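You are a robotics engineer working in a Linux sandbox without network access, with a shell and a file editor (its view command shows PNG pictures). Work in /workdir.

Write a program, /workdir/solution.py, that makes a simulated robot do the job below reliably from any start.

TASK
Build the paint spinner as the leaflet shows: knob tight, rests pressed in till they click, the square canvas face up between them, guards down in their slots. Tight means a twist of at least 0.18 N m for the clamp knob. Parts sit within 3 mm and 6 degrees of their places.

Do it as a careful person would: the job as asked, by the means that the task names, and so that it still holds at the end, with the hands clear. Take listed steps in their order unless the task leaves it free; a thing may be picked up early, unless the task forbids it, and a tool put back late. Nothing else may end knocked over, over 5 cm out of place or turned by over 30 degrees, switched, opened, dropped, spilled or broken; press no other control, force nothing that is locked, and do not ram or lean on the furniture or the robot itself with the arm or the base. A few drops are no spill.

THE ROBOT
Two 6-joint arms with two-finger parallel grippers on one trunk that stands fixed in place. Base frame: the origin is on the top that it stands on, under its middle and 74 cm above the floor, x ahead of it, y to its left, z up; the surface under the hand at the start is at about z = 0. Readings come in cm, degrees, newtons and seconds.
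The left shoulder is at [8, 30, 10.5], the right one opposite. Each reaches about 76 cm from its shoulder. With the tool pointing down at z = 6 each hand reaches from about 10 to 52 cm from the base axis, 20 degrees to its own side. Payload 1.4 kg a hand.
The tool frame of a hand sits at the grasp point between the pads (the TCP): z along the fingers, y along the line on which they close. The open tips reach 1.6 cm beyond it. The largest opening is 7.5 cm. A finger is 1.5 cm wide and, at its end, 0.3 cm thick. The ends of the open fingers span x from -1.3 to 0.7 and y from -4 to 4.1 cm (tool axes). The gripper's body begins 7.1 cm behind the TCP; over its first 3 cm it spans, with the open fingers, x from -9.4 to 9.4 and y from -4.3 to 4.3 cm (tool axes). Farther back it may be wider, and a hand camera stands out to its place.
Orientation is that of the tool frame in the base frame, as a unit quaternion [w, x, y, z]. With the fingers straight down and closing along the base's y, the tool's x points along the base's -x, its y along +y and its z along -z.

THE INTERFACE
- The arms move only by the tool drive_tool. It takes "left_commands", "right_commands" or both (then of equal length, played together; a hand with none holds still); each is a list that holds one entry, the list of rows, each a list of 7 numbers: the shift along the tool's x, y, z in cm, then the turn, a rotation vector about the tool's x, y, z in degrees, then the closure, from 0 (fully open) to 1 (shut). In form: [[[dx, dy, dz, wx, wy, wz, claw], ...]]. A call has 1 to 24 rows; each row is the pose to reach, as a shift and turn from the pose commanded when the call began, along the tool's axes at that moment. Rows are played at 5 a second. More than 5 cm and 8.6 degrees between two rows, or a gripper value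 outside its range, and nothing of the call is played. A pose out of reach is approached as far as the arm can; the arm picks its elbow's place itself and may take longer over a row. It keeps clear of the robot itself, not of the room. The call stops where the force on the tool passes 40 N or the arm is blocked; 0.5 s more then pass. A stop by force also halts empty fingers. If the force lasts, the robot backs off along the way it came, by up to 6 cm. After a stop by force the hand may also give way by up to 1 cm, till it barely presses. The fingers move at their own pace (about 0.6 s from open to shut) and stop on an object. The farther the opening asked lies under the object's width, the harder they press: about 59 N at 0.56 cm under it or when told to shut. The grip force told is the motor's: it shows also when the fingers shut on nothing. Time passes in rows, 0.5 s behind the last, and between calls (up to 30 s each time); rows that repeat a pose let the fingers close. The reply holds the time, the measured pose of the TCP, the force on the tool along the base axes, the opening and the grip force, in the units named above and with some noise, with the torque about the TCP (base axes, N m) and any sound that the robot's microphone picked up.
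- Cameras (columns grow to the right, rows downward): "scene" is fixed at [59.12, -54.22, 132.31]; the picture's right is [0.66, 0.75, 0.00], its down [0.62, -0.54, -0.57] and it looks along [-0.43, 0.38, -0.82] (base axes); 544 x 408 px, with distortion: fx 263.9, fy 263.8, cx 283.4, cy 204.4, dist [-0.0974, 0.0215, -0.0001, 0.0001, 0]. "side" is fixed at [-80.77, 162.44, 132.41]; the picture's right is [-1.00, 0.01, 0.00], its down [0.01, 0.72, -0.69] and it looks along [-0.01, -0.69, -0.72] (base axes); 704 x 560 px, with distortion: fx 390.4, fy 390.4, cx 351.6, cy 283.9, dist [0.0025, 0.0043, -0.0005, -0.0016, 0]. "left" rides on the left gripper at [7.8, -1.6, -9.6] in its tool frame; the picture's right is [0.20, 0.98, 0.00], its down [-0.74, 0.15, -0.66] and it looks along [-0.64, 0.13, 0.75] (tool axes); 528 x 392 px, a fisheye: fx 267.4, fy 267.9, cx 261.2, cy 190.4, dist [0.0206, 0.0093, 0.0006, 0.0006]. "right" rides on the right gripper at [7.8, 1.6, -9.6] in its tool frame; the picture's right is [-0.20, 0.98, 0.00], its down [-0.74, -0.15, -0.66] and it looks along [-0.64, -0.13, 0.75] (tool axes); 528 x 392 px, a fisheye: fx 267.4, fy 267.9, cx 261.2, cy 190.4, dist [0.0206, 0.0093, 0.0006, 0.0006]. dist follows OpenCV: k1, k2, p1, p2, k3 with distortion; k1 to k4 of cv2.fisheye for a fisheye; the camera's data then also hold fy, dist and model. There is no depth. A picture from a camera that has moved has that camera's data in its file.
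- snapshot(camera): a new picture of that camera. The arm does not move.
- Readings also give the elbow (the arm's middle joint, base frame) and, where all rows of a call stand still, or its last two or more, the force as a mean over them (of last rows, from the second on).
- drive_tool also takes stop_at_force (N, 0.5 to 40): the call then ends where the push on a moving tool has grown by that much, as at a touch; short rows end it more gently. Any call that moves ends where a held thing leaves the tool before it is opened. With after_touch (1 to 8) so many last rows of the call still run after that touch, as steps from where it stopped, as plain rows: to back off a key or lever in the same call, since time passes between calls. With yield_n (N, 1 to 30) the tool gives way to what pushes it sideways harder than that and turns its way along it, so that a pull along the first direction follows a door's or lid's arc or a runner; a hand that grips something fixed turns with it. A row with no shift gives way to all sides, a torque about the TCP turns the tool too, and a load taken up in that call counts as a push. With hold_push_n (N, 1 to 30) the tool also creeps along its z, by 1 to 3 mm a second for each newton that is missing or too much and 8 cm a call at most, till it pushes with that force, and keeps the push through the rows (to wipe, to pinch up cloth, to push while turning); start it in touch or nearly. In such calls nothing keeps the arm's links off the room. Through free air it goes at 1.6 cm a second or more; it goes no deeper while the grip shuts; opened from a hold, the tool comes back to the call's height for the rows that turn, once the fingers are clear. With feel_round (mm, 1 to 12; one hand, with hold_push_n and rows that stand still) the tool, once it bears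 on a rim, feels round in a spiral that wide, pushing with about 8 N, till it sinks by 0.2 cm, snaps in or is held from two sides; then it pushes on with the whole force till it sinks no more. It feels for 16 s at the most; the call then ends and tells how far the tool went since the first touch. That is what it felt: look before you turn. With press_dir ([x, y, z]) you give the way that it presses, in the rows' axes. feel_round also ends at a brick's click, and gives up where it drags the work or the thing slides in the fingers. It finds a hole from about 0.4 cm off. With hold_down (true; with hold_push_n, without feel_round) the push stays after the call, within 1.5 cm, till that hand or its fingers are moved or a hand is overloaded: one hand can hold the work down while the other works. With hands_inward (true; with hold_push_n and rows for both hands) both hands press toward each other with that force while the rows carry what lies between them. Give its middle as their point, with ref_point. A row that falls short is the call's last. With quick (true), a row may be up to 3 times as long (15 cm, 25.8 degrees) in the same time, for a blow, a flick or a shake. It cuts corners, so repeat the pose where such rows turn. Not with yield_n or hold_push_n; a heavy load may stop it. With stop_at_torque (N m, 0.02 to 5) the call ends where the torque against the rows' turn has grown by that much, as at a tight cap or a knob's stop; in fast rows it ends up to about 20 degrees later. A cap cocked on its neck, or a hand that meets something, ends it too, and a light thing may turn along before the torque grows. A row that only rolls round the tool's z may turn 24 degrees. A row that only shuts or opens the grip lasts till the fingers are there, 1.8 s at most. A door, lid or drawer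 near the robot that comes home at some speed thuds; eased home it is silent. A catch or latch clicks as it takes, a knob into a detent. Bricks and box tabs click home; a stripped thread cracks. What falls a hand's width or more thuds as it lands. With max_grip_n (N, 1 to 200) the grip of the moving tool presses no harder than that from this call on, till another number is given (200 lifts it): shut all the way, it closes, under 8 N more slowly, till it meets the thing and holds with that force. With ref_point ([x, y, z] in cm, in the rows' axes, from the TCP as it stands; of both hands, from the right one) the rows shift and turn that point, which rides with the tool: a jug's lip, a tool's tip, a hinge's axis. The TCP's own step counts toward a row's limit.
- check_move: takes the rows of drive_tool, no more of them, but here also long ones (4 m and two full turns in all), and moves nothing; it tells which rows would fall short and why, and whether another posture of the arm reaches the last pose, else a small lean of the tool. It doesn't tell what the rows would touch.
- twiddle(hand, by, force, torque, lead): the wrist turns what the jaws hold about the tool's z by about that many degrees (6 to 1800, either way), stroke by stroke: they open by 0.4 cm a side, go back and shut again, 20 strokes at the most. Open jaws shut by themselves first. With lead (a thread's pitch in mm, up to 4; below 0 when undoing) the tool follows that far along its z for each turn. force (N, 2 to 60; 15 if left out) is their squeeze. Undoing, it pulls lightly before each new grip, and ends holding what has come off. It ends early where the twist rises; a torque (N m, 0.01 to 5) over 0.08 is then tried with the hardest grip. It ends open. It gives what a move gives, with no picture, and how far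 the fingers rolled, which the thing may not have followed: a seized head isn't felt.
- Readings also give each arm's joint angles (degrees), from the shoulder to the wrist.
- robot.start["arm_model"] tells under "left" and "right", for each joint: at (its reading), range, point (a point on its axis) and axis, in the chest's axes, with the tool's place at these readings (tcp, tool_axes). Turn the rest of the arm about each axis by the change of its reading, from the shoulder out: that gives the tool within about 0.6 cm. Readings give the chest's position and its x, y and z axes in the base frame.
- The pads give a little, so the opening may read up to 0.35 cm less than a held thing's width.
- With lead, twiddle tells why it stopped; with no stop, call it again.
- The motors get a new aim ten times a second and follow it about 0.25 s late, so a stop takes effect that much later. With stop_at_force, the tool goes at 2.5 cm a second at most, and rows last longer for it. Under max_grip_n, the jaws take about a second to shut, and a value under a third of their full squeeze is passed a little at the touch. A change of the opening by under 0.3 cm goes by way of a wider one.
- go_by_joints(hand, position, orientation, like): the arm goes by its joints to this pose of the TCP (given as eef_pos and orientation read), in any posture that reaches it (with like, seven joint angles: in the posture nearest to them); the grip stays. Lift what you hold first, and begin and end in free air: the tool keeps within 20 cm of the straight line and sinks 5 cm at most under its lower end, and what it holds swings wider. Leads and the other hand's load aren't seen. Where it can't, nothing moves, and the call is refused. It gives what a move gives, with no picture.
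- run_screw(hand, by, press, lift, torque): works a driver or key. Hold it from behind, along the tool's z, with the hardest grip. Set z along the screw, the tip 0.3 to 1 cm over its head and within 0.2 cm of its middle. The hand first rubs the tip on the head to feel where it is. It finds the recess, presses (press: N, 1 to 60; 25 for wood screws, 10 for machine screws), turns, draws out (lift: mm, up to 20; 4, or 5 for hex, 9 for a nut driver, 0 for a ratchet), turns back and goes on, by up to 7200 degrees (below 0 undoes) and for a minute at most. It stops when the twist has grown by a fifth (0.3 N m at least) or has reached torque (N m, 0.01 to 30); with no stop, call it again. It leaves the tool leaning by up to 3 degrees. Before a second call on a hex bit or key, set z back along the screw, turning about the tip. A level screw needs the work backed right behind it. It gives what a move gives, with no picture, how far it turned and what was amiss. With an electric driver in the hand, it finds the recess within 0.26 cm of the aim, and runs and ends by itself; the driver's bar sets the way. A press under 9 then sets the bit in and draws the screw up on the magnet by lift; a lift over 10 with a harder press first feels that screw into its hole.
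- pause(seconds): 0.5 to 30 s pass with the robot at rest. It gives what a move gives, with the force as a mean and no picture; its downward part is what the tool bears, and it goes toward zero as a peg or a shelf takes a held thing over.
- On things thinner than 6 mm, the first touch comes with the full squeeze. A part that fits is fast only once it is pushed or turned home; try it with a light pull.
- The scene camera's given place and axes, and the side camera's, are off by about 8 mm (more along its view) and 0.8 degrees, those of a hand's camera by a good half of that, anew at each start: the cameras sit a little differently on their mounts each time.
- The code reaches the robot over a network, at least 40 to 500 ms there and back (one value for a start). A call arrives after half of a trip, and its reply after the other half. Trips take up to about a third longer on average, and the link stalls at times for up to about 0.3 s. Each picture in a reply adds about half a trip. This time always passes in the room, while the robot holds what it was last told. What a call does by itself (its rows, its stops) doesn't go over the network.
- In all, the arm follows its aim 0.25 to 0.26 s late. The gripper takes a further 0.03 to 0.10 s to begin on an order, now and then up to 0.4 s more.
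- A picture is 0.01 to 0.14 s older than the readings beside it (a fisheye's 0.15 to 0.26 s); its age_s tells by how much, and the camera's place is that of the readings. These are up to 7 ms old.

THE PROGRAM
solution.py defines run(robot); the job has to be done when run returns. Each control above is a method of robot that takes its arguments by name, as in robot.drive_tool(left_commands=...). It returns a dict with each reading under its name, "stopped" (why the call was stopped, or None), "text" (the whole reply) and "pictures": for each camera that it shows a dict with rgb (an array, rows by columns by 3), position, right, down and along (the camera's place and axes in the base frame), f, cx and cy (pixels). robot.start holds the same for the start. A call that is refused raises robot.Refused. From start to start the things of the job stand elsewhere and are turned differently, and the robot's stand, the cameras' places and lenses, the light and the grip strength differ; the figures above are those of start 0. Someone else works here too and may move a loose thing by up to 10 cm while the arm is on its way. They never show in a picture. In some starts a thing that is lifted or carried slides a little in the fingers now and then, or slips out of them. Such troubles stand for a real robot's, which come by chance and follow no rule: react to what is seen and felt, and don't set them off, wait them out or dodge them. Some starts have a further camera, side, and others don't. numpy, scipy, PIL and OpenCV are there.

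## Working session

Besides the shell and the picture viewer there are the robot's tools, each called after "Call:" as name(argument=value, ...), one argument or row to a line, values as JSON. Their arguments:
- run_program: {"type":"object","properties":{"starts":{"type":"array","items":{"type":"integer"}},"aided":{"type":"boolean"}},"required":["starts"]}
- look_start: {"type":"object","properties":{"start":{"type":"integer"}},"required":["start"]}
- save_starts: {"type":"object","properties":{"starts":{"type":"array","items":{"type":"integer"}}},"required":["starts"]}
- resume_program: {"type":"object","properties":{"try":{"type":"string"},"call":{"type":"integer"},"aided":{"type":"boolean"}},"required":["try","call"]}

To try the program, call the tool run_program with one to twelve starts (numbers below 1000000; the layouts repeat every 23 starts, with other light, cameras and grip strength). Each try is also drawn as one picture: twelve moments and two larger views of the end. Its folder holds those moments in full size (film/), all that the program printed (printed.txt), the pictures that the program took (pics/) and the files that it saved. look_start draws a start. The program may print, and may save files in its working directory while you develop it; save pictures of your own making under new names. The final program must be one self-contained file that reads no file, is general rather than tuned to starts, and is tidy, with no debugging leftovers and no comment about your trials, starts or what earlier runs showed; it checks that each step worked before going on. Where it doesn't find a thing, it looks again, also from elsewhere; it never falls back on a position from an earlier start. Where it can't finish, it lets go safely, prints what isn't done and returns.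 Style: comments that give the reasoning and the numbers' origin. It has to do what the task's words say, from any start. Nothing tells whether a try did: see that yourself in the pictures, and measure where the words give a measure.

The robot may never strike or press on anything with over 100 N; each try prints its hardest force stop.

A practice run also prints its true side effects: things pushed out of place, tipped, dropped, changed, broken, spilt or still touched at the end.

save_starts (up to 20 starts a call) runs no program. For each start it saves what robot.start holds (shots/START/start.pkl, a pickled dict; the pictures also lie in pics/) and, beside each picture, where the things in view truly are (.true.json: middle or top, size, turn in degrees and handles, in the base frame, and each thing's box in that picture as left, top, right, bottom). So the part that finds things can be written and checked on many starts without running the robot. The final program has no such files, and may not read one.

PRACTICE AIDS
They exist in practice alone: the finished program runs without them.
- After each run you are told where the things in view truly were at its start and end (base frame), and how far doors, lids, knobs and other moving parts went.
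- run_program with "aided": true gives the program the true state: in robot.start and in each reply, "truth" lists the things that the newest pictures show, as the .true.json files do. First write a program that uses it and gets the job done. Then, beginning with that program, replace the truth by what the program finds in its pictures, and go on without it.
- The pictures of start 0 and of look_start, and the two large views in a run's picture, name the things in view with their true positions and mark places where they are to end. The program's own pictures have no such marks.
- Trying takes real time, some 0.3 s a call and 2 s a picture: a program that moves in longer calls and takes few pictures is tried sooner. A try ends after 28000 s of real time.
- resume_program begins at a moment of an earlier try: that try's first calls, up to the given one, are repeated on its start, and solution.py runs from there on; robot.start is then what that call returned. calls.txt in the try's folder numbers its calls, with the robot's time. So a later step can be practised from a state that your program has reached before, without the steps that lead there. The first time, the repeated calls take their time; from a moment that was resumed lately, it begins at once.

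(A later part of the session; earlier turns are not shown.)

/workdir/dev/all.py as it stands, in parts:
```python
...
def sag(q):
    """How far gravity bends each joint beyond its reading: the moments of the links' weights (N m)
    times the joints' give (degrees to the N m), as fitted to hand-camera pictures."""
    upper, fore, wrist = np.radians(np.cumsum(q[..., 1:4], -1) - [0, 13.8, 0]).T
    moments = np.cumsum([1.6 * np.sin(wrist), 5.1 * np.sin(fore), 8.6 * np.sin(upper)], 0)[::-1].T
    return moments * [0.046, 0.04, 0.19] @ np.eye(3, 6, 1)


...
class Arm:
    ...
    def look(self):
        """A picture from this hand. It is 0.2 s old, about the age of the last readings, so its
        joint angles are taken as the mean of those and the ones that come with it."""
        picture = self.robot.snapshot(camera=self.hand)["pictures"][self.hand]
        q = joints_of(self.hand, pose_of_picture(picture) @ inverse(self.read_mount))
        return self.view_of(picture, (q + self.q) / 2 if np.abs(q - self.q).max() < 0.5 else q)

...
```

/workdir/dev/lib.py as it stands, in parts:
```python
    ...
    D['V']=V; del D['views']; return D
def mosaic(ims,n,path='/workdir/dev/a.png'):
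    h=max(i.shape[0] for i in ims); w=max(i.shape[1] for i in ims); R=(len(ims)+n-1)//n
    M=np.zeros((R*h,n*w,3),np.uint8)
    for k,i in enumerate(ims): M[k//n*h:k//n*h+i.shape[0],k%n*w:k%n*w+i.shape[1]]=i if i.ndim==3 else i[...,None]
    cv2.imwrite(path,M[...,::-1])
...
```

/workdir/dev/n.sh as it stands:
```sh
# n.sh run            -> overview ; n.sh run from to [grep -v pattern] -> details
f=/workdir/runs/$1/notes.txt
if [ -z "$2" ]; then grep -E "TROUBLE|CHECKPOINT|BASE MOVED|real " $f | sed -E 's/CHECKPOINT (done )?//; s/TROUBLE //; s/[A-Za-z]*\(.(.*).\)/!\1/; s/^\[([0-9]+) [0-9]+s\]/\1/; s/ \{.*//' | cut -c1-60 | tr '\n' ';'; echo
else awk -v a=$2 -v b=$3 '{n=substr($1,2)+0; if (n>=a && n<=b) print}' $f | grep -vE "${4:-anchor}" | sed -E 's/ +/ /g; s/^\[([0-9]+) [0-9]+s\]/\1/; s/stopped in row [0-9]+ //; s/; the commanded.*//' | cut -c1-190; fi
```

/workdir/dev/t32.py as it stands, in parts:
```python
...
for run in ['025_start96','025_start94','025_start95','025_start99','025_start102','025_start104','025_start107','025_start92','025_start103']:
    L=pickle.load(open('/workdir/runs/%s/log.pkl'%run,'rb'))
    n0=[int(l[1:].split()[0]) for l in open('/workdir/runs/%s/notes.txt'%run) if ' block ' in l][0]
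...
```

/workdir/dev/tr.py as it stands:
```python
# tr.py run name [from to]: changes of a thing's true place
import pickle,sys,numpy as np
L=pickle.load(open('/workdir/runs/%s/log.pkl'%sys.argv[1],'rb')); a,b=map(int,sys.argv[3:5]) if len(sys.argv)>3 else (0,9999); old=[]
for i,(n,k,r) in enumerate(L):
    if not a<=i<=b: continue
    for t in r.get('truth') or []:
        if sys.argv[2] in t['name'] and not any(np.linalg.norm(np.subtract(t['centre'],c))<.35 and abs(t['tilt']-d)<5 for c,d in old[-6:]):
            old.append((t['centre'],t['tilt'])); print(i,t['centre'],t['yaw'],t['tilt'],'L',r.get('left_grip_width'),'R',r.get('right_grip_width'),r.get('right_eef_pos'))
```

```bash
cd /workdir; sh dev/n.sh 025_start101 295 330 "anchor|turned" | cut -c1-170; ls runs/025_start101/pics | sed -n '1,3p'; cd dev; cat > pic.py <<'E'
# pic.py run n n n ... -> a.png
import sys,pickle,cv2,numpy as np
L=pickle.load(open('/workdir/runs/%s/log.pkl'%sys.argv[1],'rb')); ims=[]
for n in map(int,sys.argv[2:]):
    while L[n][0]!='snapshot': n-=1
    p=list(L[n][2]['pictures'].values())[0]; im=cv2.imdecode(p['rgb'],1)[...,::-1].copy(); cv2.putText(im,'%d %s'%(n,L[n][1]['camera']),(5,20),0,.6,(0,255,0),2); ims.append(im)
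c=2 if len(ims)<5 else 3
while len(ims)%c: ims.append(0*ims[0])
cv2.imwrite('/workdir/dev/a.png',np.vstack([np.hstack(ims[i:i+c]) for i in range(0,len(ims),c)]))
E
python3 pic.py 025_start101 325 328 352 355
```

```text
295 cross 0.84 (0.17 0.01 6.43 t0.2 y-73.9) | ora 0.2,0.0 z6.5 y106 t0
295 lower 0.68 (0.20 -0.06 6.38 t0.0 y16.0) | bla 0.2,0.0 z6.5 y-164 t0
295 confirm orange arm 115 0.84 (0.17 0.01 6.42 t0.2 y-73.9) | ora 0.2,0.0 z6.5 y106 t0
295 CHECKPOINT done orange arm
303 inspect knob 125 0.73 [ 40.75 -29.71 1.54] 86.97
303 == knob 125 right 8.72 [-1. 0. 0.] [1.1 0.15 0.95] 3.0 (-4.20 -4.49 2.88 t90.0 y32.3)
306 sight knob 0.9 [-0.11 0.04 -0.03]
308 sight knob 0.81 [0.07 0.16 0. ]
309 gripped 1.84 [-0.14 -0. 0.01 0. 0.16 -0. ]
313 slide -0.25 (-4.22 -4.45 2.80 t90.2 y-128.8) F2,1,9 M-0.02 w1.84 | kno -4.6,-5.2 z1.3 y79 t90
324 inspect knob 125 0.86 [34.44 -3.17 3.02] 88.98
324 == knob 125 right 5.62 [ 0.97 -0.26 0. ] [-1.02 0.43 0.95] 3.0 (-17.02 9.91 1.58 t90.0 y148.5)
326 sight knob 0.35 [-0.06 -0.03 0.02]
328 sight knob 0.06 [-0.19 0.14 -0. ]
328 TROUBLE Lost('the knob is no longer where it was')
000_left.json
000_left.png
000_right.json
```

View /workdir/dev/a.png

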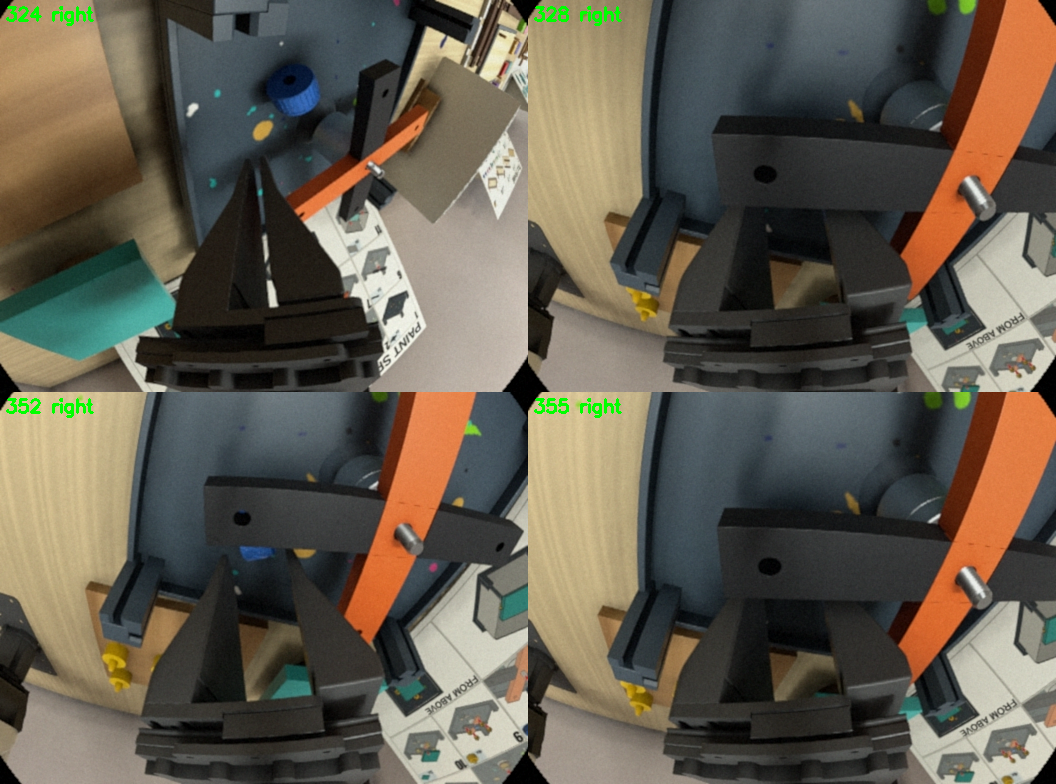

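```bash
cd /workdir; cat dev/src/50_*.py
```

```text
# ------------------------------------------------------------ looking round

# How far (degrees) a hand's camera may tilt from its readings.
UNCALIBRATED = np.arange(-9, 10, 3)


class Thing:
    """One part, and how well its pictures fitted."""
    numbers = itertools.count(100)

    def __init__(self, kind, pose, score):
        self.kind, self.pose, self.score = kind, pose, score
        self.name = f"{kind.name} {next(self.numbers)}"
        self.is_sure = self.is_built_in = False
        self.bad_grasps, self.times_moved = [], 0

    @property
    def middle(self):
        return place(self.pose, self.kind.middle)


class Bench:
    """What is known of the bench, its walls and the things on it, and how to learn more."""

    def __init__(self, robot):
        self.robot = robot
        # Until the bench has been looked over, all that is lower than the guards counts as
        # taken, and the walls as standing just beyond where the hands start.
        self.solids = {
            "bench": Solid.spanning([-200, -200, -50], [200, 200, 0]),
            "unseen": Solid.spanning([14, -200, 0], [200, 200, 14.5]),
            "foot of mast": MAST[0], "mast": MAST[1],
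            "leaflets": Solid.spanning([53, -200, 0], [200, 200, 200])}
        self.left, self.right = self.arms = [Arm(robot, hand, self.solids) for hand in SIDE]
        self.left.other, self.right.other = self.right, self.left
        self.set_wall(self.right.tool()[1, 3] - 9)
        self.views, self.base, self.fingers = [], None, {}
        self.things, self.mistaken = [], []
        self.sightings = {arm: [] for arm in self.arms}
        self.rng = np.random.default_rng(1)

    def set_wall(self, y):
        self.wall_y = y
        self.solids["side wall"] = Solid.spanning([-200, -300, 0], [200, y, 200])
        # An idle arm is folded up over its own shoulder and turned aside, as far as the wall allows.
        for arm, swing in zip(self.arms, (25, -np.clip(1.8 * (self.right.foot[1] - y - 14), 0, 45))):
            arm.parked = np.array([swing, -25, 90, 80, 0, 0.0])

    def look(self, arm):
        self.views.append(arm.look())
        return self.views[-1]

    def raise_hands(self):
        """Straight up first, since a hand may start between two guards. The wrist's stop
        allows that height only with the tool leaning outward."""
        for arm in self.arms:
            tool = arm.tool()
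            toward = heading(tool[:3, 3] - arm.foot)
            arm.straight(shift([*tool[:2, 3], 21]) @ hand_down(heading(-tool[:3, 0]), 24, toward), 1.5)
            arm.park(0)

    def measure_hand(self, arm):
        for lean in (0, -25, 25):
            if lean:
                arm.travel(arm.parked + [0, 0, 0, -15, 0, lean])
            self.fingers[arm] = measure_fingers(self.look(arm))
            if self.fingers[arm]:
                arm.errors[MOUNT_ERROR] = self.fingers[arm][0]
                return
        raise Trouble(f"the {arm.hand} camera does not show its fingers")

    def viewpoints(self, arm):
        """Random postures that are well clear of everything and look down, with their cameras."""
        q = self.rng.uniform([-100, -35, 25, 35, -50, -114], [100, 55, 125, 86, 50, 114], (5000, 6))
        cameras = arm.tool(q) @ arm.mount()
        good = place(cameras, [0, -0.4, 0.9])[:, 2] - cameras[:, 2, 3] < -0.65
        q, cameras = q[good], cameras[good]
        good = (arm.clearance(q, 0.5) > 2.5) & (arm.tool(q)[:, 2, 3] > 11)
        return q[good], cameras[good]

    @staticmethod
    def sharpness(view, cameras, points):
        """Pixels to the cm on level ground, in the foreshortened direction; 0 where not shown."""
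        sight = cameras[..., None, :3, 3] - points
        return view.shows(points, cameras) * view.focal[0] * sight[..., 2] / norm(sight) ** 2

    def look_over(self, arm, points, wanted):
        """Takes the picture that best covers `points`, each weighed by `wanted`."""
        q, cameras = self.viewpoints(arm)
        sharp = self.sharpness(self.narrow_view[arm], cameras, points)
        gain = np.clip((sharp - 4) / 3, 0, 1) @ wanted / (1 + np.abs(q - arm.q).max(1) / 300)
        arm.travel(q[gain.argmax()], 0.5, 2)
        return self.look(arm)

    def find_base(self, arm):
        points = grid([32, 38, 44], np.arange(-34, 10, 4), [TRAY_Z])
        wanted = np.ones(len(points))
        for _ in range(8):
            view = self.look_over(arm, points, wanted)
            guess = guess_base(view, UNCALIBRATED)
            sighting = guess is not None and sight_base(view, guess, (3, 5), 9)
            if sighting:
                self.sightings[arm].append(sighting)
                return flattened(view.pose @ sighting.seen)
            wanted[view.shows(points)] *= 0.4
        raise Trouble("the spinner base is not to be seen")

    def calibrate_arm(self, arm):
        """Looks at the base from seven postures, as unlike each other as can be."""
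        is_known, sightings = self.base is not None, self.sightings[arm]
        if not is_known:
            self.base = self.find_base(arm)
        taken, sighting = [arm.q], True
        for _ in range(14):
            q, cameras = self.camera_postures(arm, self.base[:3, 3], 28, 52, width=0.6, count=40000)
            good = (self.sharpness(self.narrow_view[arm], cameras, place(self.base, MARK_POINTS)) - 3).clip(0, 3).sum(1)
            q = q[good >= min(0.85 * good.max(), *np.sort(good)[-25 if sighting else -6:])]
            unlike = norm((q[:, None] - taken) * [2, 1, 1, 1.5, 1.5, 0.7]).min(1)
            taken.append(q[(unlike - 0.15 * np.abs(q - arm.q).max(1)).argmax()])
            arm.travel(taken[-1], 0.5, 3)
            view = self.look(arm)
            guess = self.base if len(sightings) >= 3 else guess_base(view, UNCALIBRATED)
            sighting = guess is not None and sight_base(view, guess, (3, 5), 8)
            if sighting:
                sightings.append(sighting)
                self.base = calibrate(arm, self.fingers[arm], sightings, self.base, is_known)
            if len(sightings) == 7:
                break
        if len(sightings) < 4:
            raise Trouble(f"the {arm.hand} camera does not make out the base")
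        for view in self.views:
            view.update_pose()
        arm.colour_cast = measure_colour_cast([s.view for s in sightings], self.base)

    def get_ready(self):
        self.raise_hands()
        self.narrow_view = {}
        for arm in (self.right, self.left):
            self.measure_hand(arm)
            self.narrow_view[arm] = View(self.robot.start["pictures"][arm.hand], arm, arm.q)
            self.narrow_view[arm].clear = self.narrow_view[arm].clear_of_hand(0.5)

    # The room

    def find_wall(self):
        """The side wall is no nearer than the bench's wood has been seen to go."""
        ys = np.arange(self.wall_y + 8, -130, -1.0)
        wood = plan_of(self.views, "wood", np.arange(0, 55.0), ys, 0)[0]
        is_bench = ndimage.maximum_filter1d((wood > 0.6).sum(0) >= 10, 3, origin=-1)
        self.set_wall(min(self.wall_y, ys[is_bench.argmin()] + 1.5))

    def find_leaflets(self):
        """Leaflets lean back by about 30 degrees wherever the far side of the bench shows no wood.
        Their feet are in one line, where the wood gives way to paper, 18 cm before the wall."""
        xs, ys = np.arange(44, 66, 0.5), np.arange(self.wall_y, 90, 1.0)
        wood, seen = plan_of(self.views, "wood", xs, ys, 0, self.screens())
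        paper = plan_of(self.views, "white", xs, ys, 0, self.screens())[0]
        is_bare = ~ndimage.binary_opening((wood[xs > 58] > 0.5).mean(0) < 0.4, np.ones(10))
        evidence = ((wood - paper) * seen)[:, ~is_bare].sum(1)
        foot = min(xs[np.cumsum(evidence + 1).argmax()], 58)
        del self.solids["leaflets"]
        self.solids["back wall"] = Solid.spanning([foot + 17, -200, 0], [200, 200, 200])
        for number, (run,) in enumerate(ndimage.find_objects(ndimage.label(~is_bare)[0])):
            self.solids[f"leaflet {number}"] = Solid.spanning(
                [0, ys[run][0] - 2, -1], [25, ys[run][-1] + 2, 32], shift([foot - 0.5, 0, 0]) @ turn(1, 25))

    def add_base(self):
        solids = self.solids
        solids["tray"] = Solid.spanning([-BASE_HALF, -BASE_HALF, 0], [BASE_HALF, BASE_HALF, TRAY_Z], self.base)
        solids["seat"] = Solid(self.base @ shift(UP), [1.5, 1.5, SEAT_Z - 1.15], True)
        solids["pin"] = Solid(self.base @ shift(PIN_TOP / 2 * UP), [0.5, 0.5, PIN_TOP / 2], True)
        for side in range(4):
            frame = self.base @ turn(2, 90 * side)
            solids[f"rim {side}"] = Solid.spanning([11, -BASE_HALF, 0], [BASE_HALF, BASE_HALF, 2.7], frame)
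            solids[f"post {side}"] = Solid.spanning([POST_INNER, POST_INNER, 0], [BASE_HALF, BASE_HALF, POST_TOP], frame)

    def move_base(self, base):
        """The base has been shifted, and with it all that is built onto it."""
        note('BASE MOVED', untwist(inverse(self.base) @ base))
        base = flattened(base)
        for thing in [thing for thing in self.things if thing.is_built_in]:
            self.put(thing, base @ inverse(self.base) @ thing.pose)
        self.base = base
        self.add_base()

    def screens(self, but="nothing"):
        """The solids that are large enough to hide a part from a camera."""
        names = ("guard", "canvas", "stand", "post", "rim", "hub", "mast")
        return [solid for name, solid in self.solids.items() if name.startswith(names) and not name.startswith(but)]

    def cover(self, arm, count, near=None):
        """Takes pictures of the bench, or of the part of it `near` some places, till all of it has been seen twice."""
        for _ in range(count):
            points = grid(np.arange(4 if near is None else -2, 60, 3), np.arange(self.wall_y - 5, 42, 3), [0.5])
            times = np.zeros(len(points))
            for view in self.views:
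                is_hidden = np.any([solid.hides(view.eye, points) for solid in self.screens()], 0)
                times += ramp(self.sharpness(view, view.pose, points), 4, 7) * np.where(is_hidden, 0.25, 1)
            wanted = np.clip(2 - times, 0, 2) ** 2 * (norm(points - arm.foot) < norm(points - arm.other.foot) + 8)
            if near is not None:
                wanted *= cdist(points[:, :2], near[:, :2]).min(1) < 13
            if wanted.sum() < (40 if near is None else 8):
                break
            arm.other.park()
            self.look_over(arm, points, wanted)
            self.find_wall()

    def survey(self):
        self.get_ready()
        for arm in (self.right, self.left):
            arm.other.park()
            self.calibrate_arm(arm)
            self.add_base()
            self.find_wall()
            self.cover(arm, 10 if arm is self.right else 7)
        self.take_stock()

    def take_stock(self):
        self.recognise_all()
        self.find_leaflets()
        # What else lies about, such as another kit's parts, is flat and is only to be flown over.
        del self.solids["unseen"]
        self.solids["clutter"] = Solid.spanning([-200, -200, -50], [200, 200, 2.2])

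    def recognise_all(self):
        for kind in KINDS:
            self.recognise(kind)
            for guard in [guard for guard in self.loose(GUARD) if not guard.is_sure][:1]:
                self.inspect(guard)
        self.add_supports()

    def add_supports(self):
        """The guards' stand and the canvas's block are mostly hidden, but go with what they carry."""
        guards = self.loose(GUARD)
        if len(guards) == GUARD.count or guards and "stand" not in self.solids:
            middle = np.mean([guard.middle for guard in guards], 0)
            self.solids["stand"] = Solid(upright([*middle[:2], 2], heading(guards[0].pose[:3, 0])), [6.3, 7.7, 2])
        for canvas in self.loose(CANVAS):
            self.solids["pedestal"] = Solid(shift([*canvas.middle[:2], 1.6]), [3.1, 3.1, 1.6], True)

    # The parts

    def loose(self, kind):
        return [thing for thing in self.things if thing.kind is kind and not thing.is_built_in]

    def built(self, *kinds):
        return [thing for kind in kinds for thing in self.things if thing.kind is kind and thing.is_built_in]

    def put(self, thing, pose):
        """Notes where a thing is; with None, that it is no longer there."""
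        for name in [name for name in self.solids if name.startswith(thing.name)]:
            del self.solids[name]
        self.things = [other for other in self.things if other is not thing]
        if pose is not None:
            kind, thing.pose = thing.kind, pose
            self.things.append(thing)
            # A guard has round corners and play along its slot, so a finger may brush past its end.
            half = kind.size / 2 - [0.6 * (kind is GUARD and thing.is_built_in), 0, 0]
            self.solids[thing.name] = Solid(pose @ shift(kind.middle), half, kind.is_round)
            for radius, low, high in kind.pins:
                self.solids[f"{thing.name} {low}"] = Solid(
                    pose @ shift((low + high) / 2 * UP), [radius, radius, (high - low) / 2], True)

    def ground_under(self, point):
        """The height of what a small part over this point would stand on."""
        supports = [solid for name, solid in self.solids.items() if name.startswith(("board", "tray")) or " arm" in name]
        return max([0] + [round(2 * solid.half[2], 1) for solid in supports
                          if solid.distance(np.r_[point[:2], 0.6]) < 0])

    def best_fit(self, kind, pose, views, reaches):
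        """Fits a part standing upright. A round one that fits badly so is tried leaning and lying too."""
        screens, fits = self.screens(kind.name), []
        levels = kind.levels if len(kind.levels) == 1 else {0, self.ground_under(pose[:3, 3]) or 1.2}
        for level, start in itertools.product(sorted(levels), along(pose, 1.2) if kind.turns == 2 else [pose]):
            start = shift((level - pose[2, 3]) * UP) @ start
            fitted, score = fit_part(kind, start, views, [1, 1, 0.02, 0.05, 0.05, 5], reaches, screens)
            hovers = kind.is_round and abs(level - self.ground_under(fitted[:3, 3])) > 0.5
            fits.append((fitted, score - 0.15 * hovers - 0.05 * (level == 1.2 and not kind.is_round)))
        pose, score = max(fits, key=lambda fit: fit[1])
        if kind.is_round and 0.08 < score < 0.8:
            # Outside the tray, a part that is over something may lean on it.
            level = self.ground_under(pose[:3, 3])
            ground = np.r_[pose[:2, 3], level if level == TRAY_Z else 0.3 * pose[2, 3]]
            ways = grid([42, 90, 125, 180], range(0, 360, 45))[:12 if kind.reversible else 25]
            for start in kind.resting(ground, ways[:, 1], ways[:, 0]):
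                fit = fit_part(close_up(kind), start, views, [0.7, 0.7, 0.7, 20, 20, 1], reaches, screens)
                if fit[1] > score + 0.06 and place(fit[0], kind.middle)[2] > kind.middle[2] - 0.2:
                    fits.append(fit)
        pose, score = max(fits, key=lambda fit: fit[1])
        return kind.turned_over(pose) if kind.reversible and tilt(pose) > 90 else pose, score

    def views_of(self, kind, pose):
        """The pictures at hand that would show a part at this pose, best first."""
        face = place(pose, kind.pieces[0].mean(0) * UP)
        views = [view for view in self.views if view.shows(face)
                 and not any(solid.hides(view.eye, face) for solid in self.screens(kind.name))]
        return sorted(views, key=lambda view: norm(view.eye - face) / (0.2 + view.shows(place(pose, kind.pieces[0])).mean()))

    def recognise(self, kind, least=0.35):
        """Picks the parts of a kind that are still missing out of the pictures at hand, if they score at `least` so much."""
        missing = kind.count - sum(thing.kind is kind for thing in self.things)
        if not missing:
            return
        taken = [self.solids[thing.name] for thing in self.things if thing.kind.tint == kind.tint]
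        taken += [Solid(shift(point), [1.2, 1.2, 1], True) for other, point in self.mistaken if other is kind]
        found = []
        for pose in likely_places(kind, self.views, (-9, self.wall_y - 2), (66, 46), missing + (9 if kind is SPACER else 3),
                                  self.screens(kind.name), taken):
            found.append(Thing(kind, *self.best_fit(kind, pose, self.views_of(kind, pose)[:5], (5, 3, 2))))
            if sum(thing.score > 0.8 for thing in found) >= missing:
                break
        for thing in sorted(found, key=lambda thing: -thing.score):
            is_new = all(norm(thing.middle - other.middle) > 1.5 for other in self.things if other.kind is kind)
            if missing and is_new and thing.score > least:
                thing.is_sure = thing.score > 0.78 and tilt(thing.pose) < 5 and kind is not GUARD
                self.put(thing, thing.pose)
                missing -= 1
        note(kind.name, *['%.2f%s' % (t.score, '*' * (t in self.things)) for t in found])

    def camera_postures(self, arm, point, near, far, other_q=None, width=0.45, count=9000):
        """Random free postures, with their cameras, that have `point` above the fingers in the picture
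        or, with a larger `width`, beside them."""
        draw = self.rng.uniform
        tools = hand_down(draw(-180, 180, count), draw(0, 75, count), draw(-180, 180, count))
        cameras = tools @ arm.mount()
        across = draw(-width, width, count)
        in_picture = unit(np.c_[across, draw(-0.45, -0.3 + ramp(abs(across), 0.45, 1.3)), np.ones(count)])
        rays = (cameras[:, :3, :3] @ in_picture[..., None])[..., 0]
        tools[:, :3, 3] = point - rays * draw(near, far, (count, 1)) - cameras[:, :3, 3]
        q = arm.joints_for(tools)
        q = q[room_in_joints(q) > 3][:900]
        if len(q):
            q = q[arm.clearance(q, 0.5, other_q=other_q) > 2.5]
        return q, arm.tool(q) @ arm.mount()

    def would_show(self, arm, cameras, points, screens):
        """For each of a hand's camera poses, which of the points it would show."""
        is_hidden = np.any([screen.hides(cameras[:, None, :3, 3], points) for screen in screens], 0)
        return self.narrow_view[arm].shows(points, cameras) & ~is_hidden

    def look_closely(self, thing, count):
        """Close pictures of a thing from unlike sides. From straight above, the ceiling light would glare on it."""
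        kind, views = thing.kind, []
        arm = min(self.arms, key=lambda arm: norm(thing.middle - arm.foot) + 15 * SIDE[arm.hand])
        q, cameras = self.camera_postures(arm, thing.middle, 12.5 + 0.75 * kind.size[0], 28 + 0.6 * kind.size[0], arm.other.parked)
        sights = cameras[:, :3, 3] - thing.middle
        shown = self.would_show(arm, cameras, place(thing.pose, kind.balls()[:, :3]), self.screens(kind.name))
        cost = norm(sights) / 5 + np.abs(unit(sights)[:, 2] - 0.75) * 6 - 10 * shown.mean(1)
        for _ in range(count if len(q) else 0):
            best = (cost + np.abs(q - arm.q).max(1) / 150).argmin()
            cost += 3 * (unit(sights) @ unit(sights[best])).clip(0) ** 2
            arm.travel(q[best], 0.5, 3)
            views.append(self.look(arm))
        return views

    def inspect(self, thing):
        """Three close pictures settle what a thing is and how it lies."""
        kind, views = thing.kind, self.look_closely(thing, 3)
        if kind is GUARD:
            return self.measure_guards(thing, views)
        start = upright(thing.middle * [1, 1, 0], heading(thing.pose[:3, 0]))
        pose, thing.score = self.best_fit(kind, start, views, (12, 8, 5, 3, 2))
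        # Yellow parts have look-alikes: each other, and brass nuts of other kits. A bearing shows no red from its side.
        thing.is_sure = thing.score > {"yellow": 0.56, "red": 0.33}.get(kind.tint, 0.42)
        self.put(thing, pose if thing.is_sure else None)
        if not thing.is_sure:
            self.mistaken.append((kind, thing.middle))
        note('inspect', thing.name, thing.score, place(pose, kind.middle), tilt(pose))

    def measure_guards(self, first, views):
        """Close pictures of one guard show its neighbours too. Their upright ends tell where they are lengthwise."""
        self.recognise(GUARD)
        for guard in [guard for guard in self.loose(GUARD) if norm(guard.middle - first.middle) < 14]:
            pose, score = best_of(GUARD_FACE, along(guard.pose, 0.9), views, [1, 0.3, 0.05, 0.5, 0.5, 2], self.screens(guard.name))
            note('measure', guard.name, score, untwist(inverse(guard.pose) @ pose))
            guard.is_sure = score > 0.3
            self.put(guard, pose if guard.is_sure else None if guard is first else guard.pose)

    def look_again(self, near=None):
        """Takes stock anew, of the whole bench or `near` some places. Older pictures no longer count."""
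        self.views, self.mistaken = [], []
        for arm in (self.right, self.left):
            self.cover(arm, 10 if near is None else 4, near)
        # Parts that lean are hard to make out from afar, so they are not given up for that.
        for thing in [thing for thing in self.things if not thing.is_built_in and tilt(thing.pose) < 8]:
            views, screens = self.views_of(thing.kind, thing.pose)[:4], self.screens(thing.kind.name)
            if len(views) > 1 and norm(views[1].eye - thing.middle) < 40:
                if fit_part(thing.kind, thing.pose, views, [0.2, 0.2, 0.05, 0.1, 0.1, 1], (3, 2), screens)[1] < 0.4:
                    self.put(thing, None)
        self.recognise_all()

    def find(self, kind):
        """A loose part of this kind whose place is sure. One that is missing is looked for in the
        pictures at hand, then twice more all over the bench."""
        for search in range(7):
            for thing in sorted(self.loose(kind), key=lambda thing: (not thing.is_sure, -thing.score)):
                if not thing.is_sure:
                    self.inspect(thing)
                if thing.is_sure:
                    return thing
            if search in (2, 4):
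                self.look_again()
            else:
                self.recognise(kind, 0.15)
        raise Trouble(f"no {kind.name} is to be seen")
```

```bash
cd /workdir; sh dev/n.sh 025_start105; sh dev/n.sh 025_start105 198 360 "anchor|turned" | cut -c1-170;  python3 dev/tr.py 025_start105 bearing 198 360
```

```text
94 survey;130 lower bearing;198 spacer;355 real 1050 cpu 203;
198 confirm spacer 131 0.41 (0.05 -0.07 3.34 t0.6 y15.0) | spa 0.0,0.0 z3.3 y-99 t0
198 CHECKPOINT done spacer
205 inspect bearing 128 0.77 [ 16.42 -32.15 1.05] 43.8
205 == bearing 128 right 0.05 [ 0.42 -0.59 -0.69] [-1.08 1.58 2.3 ] 0.1 None
207 sight bearing 0.68 [ 0.1 0.09 -0. ]
210 sight bearing 0.88 [ 0.38 0.22 -0. ]
213 sight bearing 0.9 [-0.2 -0.05 -0.01]
214 drag F0,1,5 M0.00 w0.00 [ 16.77 -31.95 3.56] [[39.4, -19.0, 2.9], [16.4, -32.6, 1.6]]
215 drag F0,1,1 M-0.01 w0.00 [ 17.08 -37.97 1.75] [[39.4, -19.0, 2.9], [16.4, -32.9, 1.1]]
223 inspect bearing 128 0.01 [ 16.67 -38.04 0.4 ] 0.0
223 bearing 0.44 0.38 0.66* 0.07
230 inspect bearing 143 0.77 [ 16.36 -32.45 1.08] 39.39
230 == bearing 143 right 0.06 [ 0.63 -0.12 -0.77] [-1.67 0.27 2.44] 0.1 None
232 sight bearing 0.77 [0.08 0.01 0. ]
235 sight bearing 0.78 [ 0.23 0.14 -0. ]
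239 sight bearing 0.84 [-0.19 -0.15 -0. ]
240 drag F1,0,5 M0.01 w0.00 [ 16.59 -32.49 3.79] [[39.4, -19.0, 2.9], [16.4, -32.9, 1.1]]
241 drag F0,1,1 M-0.04 w0.00 [ 16.88 -38.6 2.1 ] [[39.4, -19.0, 2.9], [16.4, -32.9, 1.1]]
249 inspect bearing 143 0.01 [ 16.52 -38.65 0.4 ] 0.0
249 bearing 0.44 0.38 0.73* 0.07
256 inspect bearing 147 0.77 [ 16.35 -32.46 1.07] 39.51
256 == bearing 147 right 0.06 [ 0.64 -0.14 -0.76] [-1.67 0.35 2.43] 0.1 None
258 sight bearing 0.78 [-0.03 0.03 0. ]
260 sight bearing 0.83 [ 0.15 0.08 -0. ]
261 drag F0,0,2 M0.01 w0.00 [ 16.24 -32.41 3.32] [[39.4, -19.0, 2.9], [16.8, -32.7, 1.1]]
262 drag F0,1,4 M-0.03 w0.00 [ 16.44 -38.64 1.59] [[39.4, -19.0, 2.9], [16.9, -32.8, 1.1]]
270 inspect bearing 147 0.01 [ 16.5 -38.37 0.4 ] 0.0
270 bearing 0.44 0.38 0.84*
278 inspect bearing 151 0.77 [ 16.77 -32.39 1.08] 39.34
278 == bearing 151 right 0.05 [ 0.56 0.28 -0.78] [-1.51 -0.72 2.46] 0.1 None
280 sight bearing 0.8 [0.12 0.01 0. ]
284 sight bearing 0.8 [0.41 0.2 0. ]
288 sight bearing 0.83 [-0.17 -0.04 -0. ]
289 drag F0,0,3 M0.01 w0.00 [ 16.74 -32.47 3.48] [[39.4, -19.0, 2.9], [17.1, -32.7, 1.2]]
290 drag F1,2,8 M-0.04 w0.00 [ 17.32 -38.23 1.6 ] [[39.4, -19.0, 2.9], [17.3, -32.7, 1.2]]
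298 inspect bearing 151 0.01 [ 17.05 -38.39 0.4 ] 0.0
298 bearing 0.44 0.38 0.65* 0.07
305 inspect bearing 154 0.69 [ 17.27 -32.2 1.12] 38.43
305 == bearing 154 right 0.04 [ 0.48 -0.39 -0.79] [-1.25 1.02 2.44] 0.1 None
308 sight bearing 0.95 [-0.01 -0.13 0.01]
312 sight bearing 0.94 [ 0.1 -0.01 0. ]
313 drag F0,0,1 M0.00 w0.00 [ 17.21 -32.35 3.25] [[39.4, -19.0, 2.9], [17.4, -32.6, 1.2]]
314 drag F-1,2,0 M0.02 w0.00 [ 17.39 -38.44 1.62] [[39.4, -19.0, 2.9], [17.5, -32.6, 1.2]]
323 inspect bearing 154 0.01 [ 17.46 -38.61 0.4 ] 0.0
323 bearing 0.38 0.44* 0.31 0.07
331 inspect bearing 157 0.04 [ 18.71 -18.01 1.6 ] 0.0
331 bearing 0.38* 0.31 0.07 0.14
338 inspect bearing 160 0.39 [55.75 45.34 1.59] 70.03
338 == bearing 160 left 3.53 [ 0.77 -0.5 -0.4 ] [-2.89 0.88 1.63] 0.1 None
340 sight bearing 0.54 [-0.66 0.58 0. ]
343 sight bearing 0.56 [-0.15 -0.18 -0.01]
346 sight bearing 0.53 [ 0.05 0.15 -0.01]
347 drag F0,0,3 M-0.03 w0.00 [54.26 45.33 3.58] [[39.4, -19.0, 2.9], [17.5, -32.6, 1.2]]
348 drag F3,0,5 M0.01 w0.00 [49.67 46.88 1.06] [[39.4, -19.0, 2.9], [17.5, -32.6, 1.2]]
355 Traceback (most recent call last):
355 real 1050 cpu 203 {'drive_tool': 401, 'snapshot': 135}
198 [39.4, -19.0, 2.9] 60.0 0 L None R None None
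198 [16.5, -32.5, 1.2] -83.0 44 L None R None None
208 [16.5, -32.5, 1.3] -85.0 32 L 0.42 R 0.0 [16.57, -32.57, 3.82]
209 [16.5, -32.5, 1.4] -87.0 19 L 0.42 R 0.0 [16.64, -32.58, 3.74]
214 [16.4, -32.6, 1.6] -89.0 0 L 0.42 R 0.0 [16.91, -32.5, 3.63]
215 [16.4, -32.9, 1.1] -74.0 40 L 0.42 R 0.0 [17.05, -38.51, 1.82]
233 [16.4, -32.9, 1.3] -77.0 31 L 0.42 R 0.0 [16.43, -33.06, 3.74]
234 [39.4, -19.0, 2.9] 60.0 0 L 0.42 R 0.0 [16.44, -33.07, 3.71]
234 [16.4, -32.9, 1.3] -78.0 26 L 0.42 R 0.0 [16.44, -33.07, 3.71]
236 [16.5, -32.9, 1.4] -79.0 20 L 0.42 R 0.0 [16.92, -32.92, 3.82]
261 [16.8, -32.7, 1.1] -77.0 41 L 0.42 R 0.0 [16.34, -32.98, 3.36]
281 [16.9, -32.8, 1.3] -81.0 30 L 0.42 R 0.0 [16.79, -32.89, 3.69]
283 [16.9, -32.8, 1.4] -84.0 19 L 0.42 R 0.0 [17.01, -32.96, 3.72]
290 [17.3, -32.7, 1.2] -76.0 41 L 0.42 R 0.0 [17.26, -38.74, 1.66]
291 [39.4, -19.0, 2.9] 60.0 0 L 0.42 R 0.0 [17.58, -38.95, 4.64]
```

```bash
cd /workdir/dev; python3 pic.py 025_start105 201 203 205 213
```

```text
(no output)
```

View /workdir/dev/a.png

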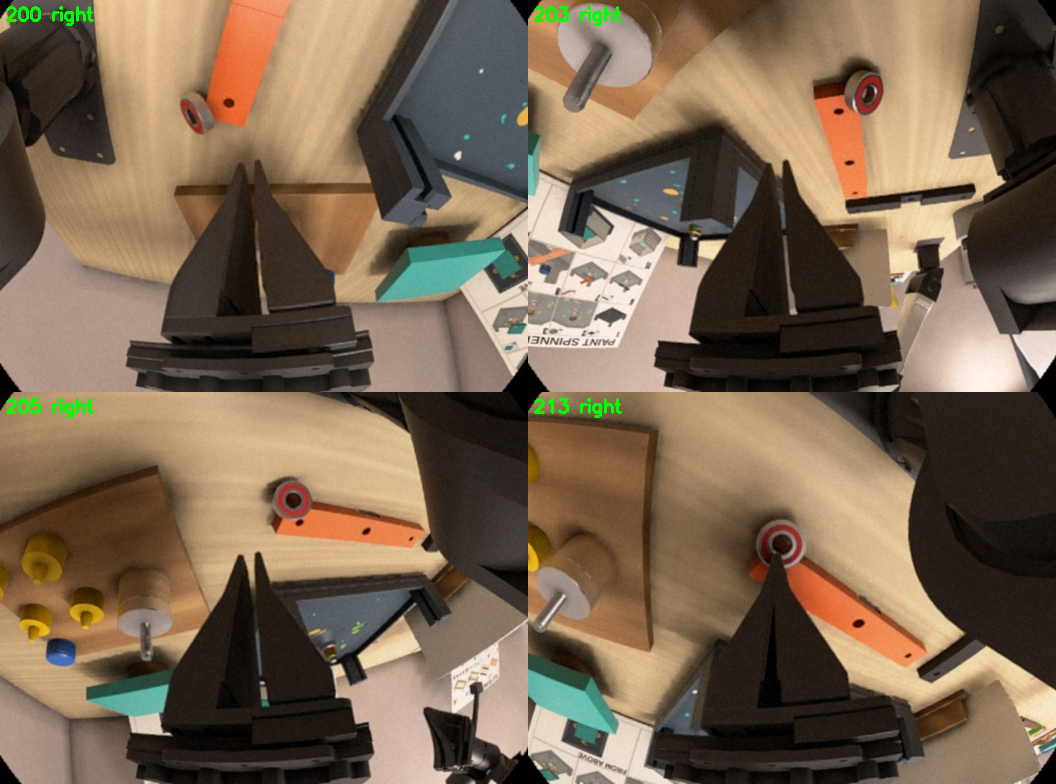

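```bash
cd /workdir; for s in 113 103 92 94 95 104; do echo "#### $s"; sh dev/n.sh 025_start$s | cut -c1-900; sh dev/n.sh 025_start$s 0 460 | grep -E "== (bearing|spacer|hub|black|orange)|drag|inspect" | cut -c1-150; done
```

```text
#### 113
92 survey;119 lower bearing;145 spacer;237 upper bearing;269 hub;299 !there is no free way for the right arm;299 !there is no free way for the right arm;299 !there is no free way for the right arm;299 real 902 cpu 186;
92 == bearing 122 right 0.0 [ 0.1 0. -0.99] [-0.23 0. 1.79] 4.8 (0.00 0.00 2.50 t0.0 y15.0)
119 == spacer 126 right 0.05 [ 0.1 0. -0.99] [-0.3 0. 1.95] 3.95 (0.00 0.00 3.30 t0.0 y15.0)
153 inspect bearing 121 0.86 [ 3.86 -52.12 0.42] 0.01
153 == bearing 121 right 0.0 [ 0.1 0. -0.99] [-0.23 0. 1.79] 4.8 (0.00 0.00 4.70 t0.0 y15.0)
210 == bearing 127 right 0.0 [ 0.1 0. -0.99] [-0.23 0. 1.79] 4.8 (0.00 0.00 4.70 t0.0 y15.0)
237 == hub 115 right 0.29 [ 0. 0. -1.] [-0.46 0. 3.3 ] 6.2 (0.00 0.00 2.85 t0.0 y30.0)
279 inspect black arm 111 0.74 [23.87 3.14 0.6 ] 0.12
279 == black arm 111 left 0.12 [ 0.02 -0.12 -0.99] [-0.03 0.17 3.19] 0.1 None
287 drag F0,0,2 M0.02 w0.00 [23.41 2.9 2.25] [[23.6, 3.6, 0.6]]
288 drag F1,-4,5 M0.00 w0.00 [22.43 8.06 2.19] [[22.6, 8.0, 0.6]]
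299 inspect black arm 111 0.4 [22.33 7.68 0.6 ] 0.07
#### 103
99 survey;102 !the fingers meet something beside the bearing;172 lower bearing;210 spacer;224 !the fingers meet something beside the bearing;254 !the fingers meet something beside the bearing;316 upper bearing;344 hub;376 black arm;414 orange arm;526 knob;560 rest 1;614 rest 2;729 !the rest does not click;792 real 2324 cpu 171;
99 == bearing 129 right 3.51 [ 0.31 0. -0.95] [-0.41 0. 1.83] 3.7 (0.00 -0.00 2.50 t0.0 y-0.0)
112 inspect bearing 129 0.68 [ 18.36 -21.95 0.4 ] 0.0
112 == bearing 129 right 0.02 [ 0.02 -0. -1. ] [-0.03 0. 2.8 ] 0.1 None
120 drag F0,0,3 M-0.02 w0.00 [ 18.52 -21.98 2.41] [[18.5, -21.8, 0.4], [11.5, -42.0, 0.4]]
121 drag F-2,1,5 M-0.04 w0.00 [ 22.73 -25.91 1.62] [[18.5, -21.9, 0.4], [11.5, -42.0, 0.4]]
129 inspect bearing 129 0.0 [ 22.74 -26.04 0.4 ] 0.0
137 inspect bearing 130 0.85 [ 11.64 -42.03 0.4 ] 0.0
137 == bearing 130 right 0.16 [ 0. 0. -1.] [-0.15 0. 1.74] 4.8 (0.00 -0.00 2.50 t0.0 y-0.0)
181 inspect spacer 134 0.96 [ 12.54 -54.95 0.7 ] 0.01
181 == spacer 134 right 0.0 [ 0.1 0. -0.99] [-0.3 0. 1.95] 3.95 (0.00 -0.00 3.30 t0.0 y-0.0)
219 inspect bearing 144 0.82 [ 18.5 -22.01 0.4 ] 0.0
219 == bearing 144 right 3.72 [ 0.31 0. -0.95] [-0.41 0. 1.83] 3.7 (0.00 -0.00 4.70 t0.0 y-0.0)
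236 inspect bearing 144 0.8 [ 18.58 -22.01 0.4 ] 0.0
236 == bearing 144 right 0.01 [-0.01 0.01 -1. ] [ 0.02 -0.02 2.8 ] 0.1 None
241 drag F1,0,5 M0.04 w0.00 [ 18.59 -22.03 2.43] [[18.5, -21.9, 0.4], [38.5, -27.7, 2.9]]
242 drag F-3,2,5 M-0.01 w0.00 [ 22.49 -26. 1.62] [[18.7, -22.2, 0.4], [38.5, -27.7, 2.9]]
251 inspect bearing 144 0.0 [ 22.7 -26.37 0.4 ] 0.0
251 == bearing 148 right 3.53 [ 0.31 0. -0.95] [-0.41 0. 1.83] 3.7 (0.00 -0.00 4.70 t0.0 y-0.0)
265 inspect bearing 148 0.76 [ 18.67 -22.33 0.4 ] 0.0
265 == bearing 148 right 0.02 [ 0.01 -0.01 -1. ] [-0.01 0.02 2.8 ] 0.1 None
270 drag F0,0,5 M0.01 w0.00 [ 18.79 -22.39 2.43] [[18.7, -22.2, 0.4], [38.5, -27.7, 2.9]]
271 drag F-3,1,4 M0.02 w0.00 [ 22.97 -26.33 1.62] [[19.2, -22.9, 0.4], [38.5, -27.7, 2.9]]
279 inspect bearing 148 0.0 [ 22.93 -26.76 0.4 ] 0.0
286 inspect bearing 152 0.84 [ 19.17 -22.88 0.45] 0.59
286 == bearing 152 right 0.68 [ 0.1 0. -0.99] [-0.23 0. 1.79] 3.7 (0.00 -0.00 4.70 t0.0 y-0.0)
316 == hub 119 right 0.3 [ 0.31 0. -0.95] [-0.46 0. 3.39] 6.2 (0.00 -0.00 2.85 t0.0 y-0.0)
344 == black arm 115 right 0.32 [ 0.1 0. -0.99] [2.73 0. 1.9 ] 4.8 (0.00 -0.00 6.45 t0.0 y-15.0)
376 == orange arm 114 right 0.28 [ 0. 0. -1.] [2.79 0. 1.85] 4.8 (0.19 -0.08 6.45 t0.0 y74.3)
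#### 92
100 survey;158 lower bearing;190 spacer;208 !stopped in row 7 (right hand): the held thing left the ;271 upper bearing;297 hub;347 black arm;447 orange arm;540 knob;598 rest 1;651 rest 2;709 rest 3;766 rest 4;810 canvas;893 guard 1;948 real 2575 cpu 168;
109 inspect bearing 129 0.93 [ 14.03 -26.09 0.4 ] 0.0
109 == bearing 129 right 0.56 [-0.27 -0.11 -0.96] [0.41 0.16 2.73] 0.1 None
117 drag F1,1,5 M0.01 w0.00 [ 13.99 -26.39 2.42] [[13.2, -26.7, 0.4], [50.5, -41.4, 0.4]]
118 drag F-1,-2,6 M0.05 w0.00 [ 16.84 -21.6 2.28] [[15.9, -22.4, 0.4], [50.5, -41.4, 0.4]]
127 inspect bearing 129 0.93 [ 16.68 -21.29 0.4 ] 0.0
127 == bearing 129 right 0.18 [ 0. 0. -1.] [-0.15 0. 1.74] 4.8 (0.00 0.00 2.50 t0.0 y15.0)
158 == spacer 134 right 0.01 [ 0.1 0. -0.99] [-0.3 0. 1.95] 3.95 (0.00 0.00 3.30 t0.0 y15.0)
199 inspect bearing 130 0.87 [ 51.47 -40.29 0.39] 0.0
199 == bearing 130 right 2.51 [ 0.21 0. -0.98] [-0.31 0. 1.82] 4.8 (0.00 0.00 4.70 t0.0 y15.0)
221 == bearing 135 right 1.81 [ 0.2 -0.16 -0.97] [-0.3 0.24 2.75] 0.1 None
226 drag F0,1,5 M-0.04 w0.00 [ 51.23 -40.32 2.04] [[38.9, -19.0, 2.9]]
227 drag F5,-4,5 M0.06 w0.00 [ 50.13 -35.95 1.35] [[38.9, -19.0, 2.9]]
235 inspect bearing 135 0.01 [ 49.71 -35.22 0.4 ] 0.0
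235 == bearing 136 right 2.74 [ 0.21 0. -0.98] [-0.31 0. 1.82] 4.8 (0.00 0.00 4.70 t0.0 y15.0)
271 == hub 120 right 0.05 [ 0.1 0. -0.99] [-0.45 0. 3.35] 6.2 (0.00 0.00 2.85 t0.0 y15.0)
307 inspect black arm 116 0.72 [18.53 8.22 0.59] 0.09
316 inspect orange arm 112 0.95 [ 14.22 -46.33 0.59] 0.08
316 == black arm 116 right 0.46 [ 0.21 0. -0.98] [2.66 0. 1.93] 4.8 (0.00 0.00 6.45 t0.0 y60.0)
347 == orange arm 112 right 0.18 [ 0.21 0. -0.98] [2.66 0. 1.93] 4.8 (0.03 -0.05 6.45 t0.0 y-29.7)
#### 94
94 survey;105 !the bearing is no longer where it was;145 lower bearing;186 spacer;298 upper bearing;334 hub;375 black arm;411 orange arm;546 knob;585 rest 1;699 !the rest does not click;720 !the fingers shut to 0.0 cm on the cross;728 !the fingers shut to 0.0 cm on the cross;736 !the fingers shut to 0.0 cm on the cross;737 real 2168 cpu 161;
102 inspect bearing 124 0.74 [ 8.46 -42.18 0.42] 0.0
102 == bearing 124 right 2.0 [-0.41 0. -0.91] [0.14 0. 1.89] 4.8 (0.00 0.00 2.50 t0.0 y-75.0)
115 == bearing 138 right 0.0 [ 0.1 0. -0.99] [-0.23 0. 1.79] 4.8 (0.00 0.00 2.50 t0.0 y-0.0)
153 inspect spacer 129 0.89 [ 34.19 -52.98 1.9 ] 0.01
153 == spacer 129 right 0.0 [ 0.1 0. -0.99] [-0.3 0. 1.95] 3.95 (0.00 0.00 3.30 t0.0 y-0.0)
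195 inspect bearing 123 0.93 [ 12.15 -33.95 0.41] 0.0
195 == bearing 123 right 0.4 [-0.2 0.21 -0.96] [ 0.31 -0.31 2.73] 0.1 None
201 drag F0,-1,4 M-0.01 w0.00 [ 12.32 -34.24 2.62] [[13.1, -34.2, 0.4]]
202 drag F-7,3,4 M-0.19 w0.00 [ 16.81 -36.45 2.53] [[17.3, -36.3, 0.4]]
213 inspect bearing 123 0.31 [ 16.87 -36.28 1.46] 73.79
221 inspect bearing 140 0.0 [ 11.6 -47.69 0.4 ] 0.0
229 inspect bearing 144 0.0 [ 12.18 -33.86 0.4 ] 0.0
266 == bearing 148 right 0.15 [ 0. 0. -1.] [-0.15 0. 1.74] 4.8 (0.00 0.00 4.70 t0.0 y-0.0)
298 == hub 117 right 0.36 [ 0.31 0. -0.95] [-0.46 0. 3.39] 6.2 (0.00 0.00 2.85 t0.0 y0.0)
344 inspect black arm 113 0.72 [ 16.27 -21.47 0.6 ] 0.16
344 == black arm 113 right 3.32 [ 0.1 0. -0.99] [4.23 0. 1.9 ] 3.7 (0.00 0.00 6.45 t0.0 y-45.0)
375 == orange arm 112 right 0.05 [ 0.1 0. -0.99] [2.73 0. 1.9 ] 4.8 (-0.07 0.11 6.45 t0.0 y45.0)
419 inspect knob 122 0.92 [ 38.06 -60.43 1.87] 37.04
440 inspect knob 122 0.19 [22.14 11.47 1.85] 112.85
448 inspect knob 151 0.03 [ 37.94 -60.4 0.95] 0.0
456 inspect knob 152 0.57 [21.94 14.21 0.97] 0.01
#### 95
94 survey;128 lower bearing;161 spacer;207 upper bearing;241 hub;276 black arm;321 orange arm;428 knob;526 !the rest does not click;580 rest 1;680 !the rest does not click;737 rest 2;745 !no hand can bring a rest to the cross;745 !no hand can bring a rest to the cross;745 !no hand can bring a rest to the cross;745 real 2536 cpu 116;
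94 == bearing 120 right 0.0 [ 0.1 0. -0.99] [-0.23 0. 1.79] 4.8 (0.00 0.00 2.50 t0.0 y45.0)
128 == spacer 125 right 0.96 [-0.1 0. -0.99] [-0.19 0. 1.96] 3.95 (0.00 0.00 3.30 t0.0 y135.0)
169 inspect bearing 121 0.82 [17.58 3.15 1.39] 45.17
169 == bearing 121 left 2.61 [-0.21 0. -0.98] [0.04 0. 1.85] 4.8 (0.00 0.00 4.70 t0.0 y-165.0)
207 == hub 114 right 2.4 [-0.31 0. -0.95] [-0.59 0. 3.44] 6.2 (0.00 0.00 2.85 t0.0 y135.0)
241 == black arm 110 right 1.1 [ 0.21 0. -0.98] [2.66 0. 1.93] 4.8 (0.00 0.00 6.45 t0.0 y15.0)
276 == orange arm 109 right 0.89 [ 0.41 0. -0.91] [2.49 0. 1.94] 4.8 (0.17 -0.15 6.45 t0.0 y106.1)
#### 104
93 survey;122 lower bearing;173 spacer;220 upper bearing;254 hub;301 black arm;305 !the orange arm is no longer where it was;356 !a straight move leaves the right arm's reach;411 orange arm;504 knob;538 rest 1;589 rest 2;649 rest 3;696 rest 4;746 canvas;788 guard 1;829 guard 2;866 guard 3;882 !the guard is no longer where it was;939 guard 4;941 real 2492 cpu 198;
93 == bearing 123 right 1.87 [-0.1 0. -0.99] [-0.05 0. 1.8 ] 3.7 (0.00 0.00 2.50 t0.0 y-60.0)
122 == spacer 128 right 0.08 [ 0.21 0. -0.98] [-0.36 0. 1.98] 3.95 (0.00 0.00 3.30 t0.0 y45.0)
181 inspect bearing 124 0.59 [14.2 10.25 1.31] 49.79
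181 == bearing 124 left 4.9 [-0.5 0. -0.87] [0.11 0. 1.88] 4.8 (0.00 0.00 4.70 t0.0 y60.0)
220 == hub 117 right 0.08 [ 0.21 0. -0.98] [-0.45 0. 3.38] 6.2 (0.00 0.00 2.85 t0.0 y45.0)
262 inspect black arm 113 0.51 [53.86 30.73 0.59] 0.03
262 == black arm 113 left 1.79 [ 0.31 0. -0.95] [2.58 0. 1.94] 4.8 (0.00 -0.00 6.45 t0.0 y-45.0)
301 == orange arm 112 right 0.47 [ 0.31 0. -0.95] [2.58 0. 1.94] 4.8 (0.14 0.04 6.45 t0.0 y44.4)
326 inspect orange arm 129 0.79 [14.39 7.42 0.6 ] 0.09
326 == orange arm 129 right 1.86 [ 0.41 0. -0.91] [5.69 0. 1.94] 4.8 (0.14 0.04 6.45 t0.0 y44.4)
378 inspect orange arm 129 0.76 [14.5 7.4 0.61] 0.02
378 == orange arm 129 right 5.64 [ 0.31 0. -0.95] [2.58 0. 1.94] 4.8 (0.22 -0.08 6.45 t0.0 y44.7)
```

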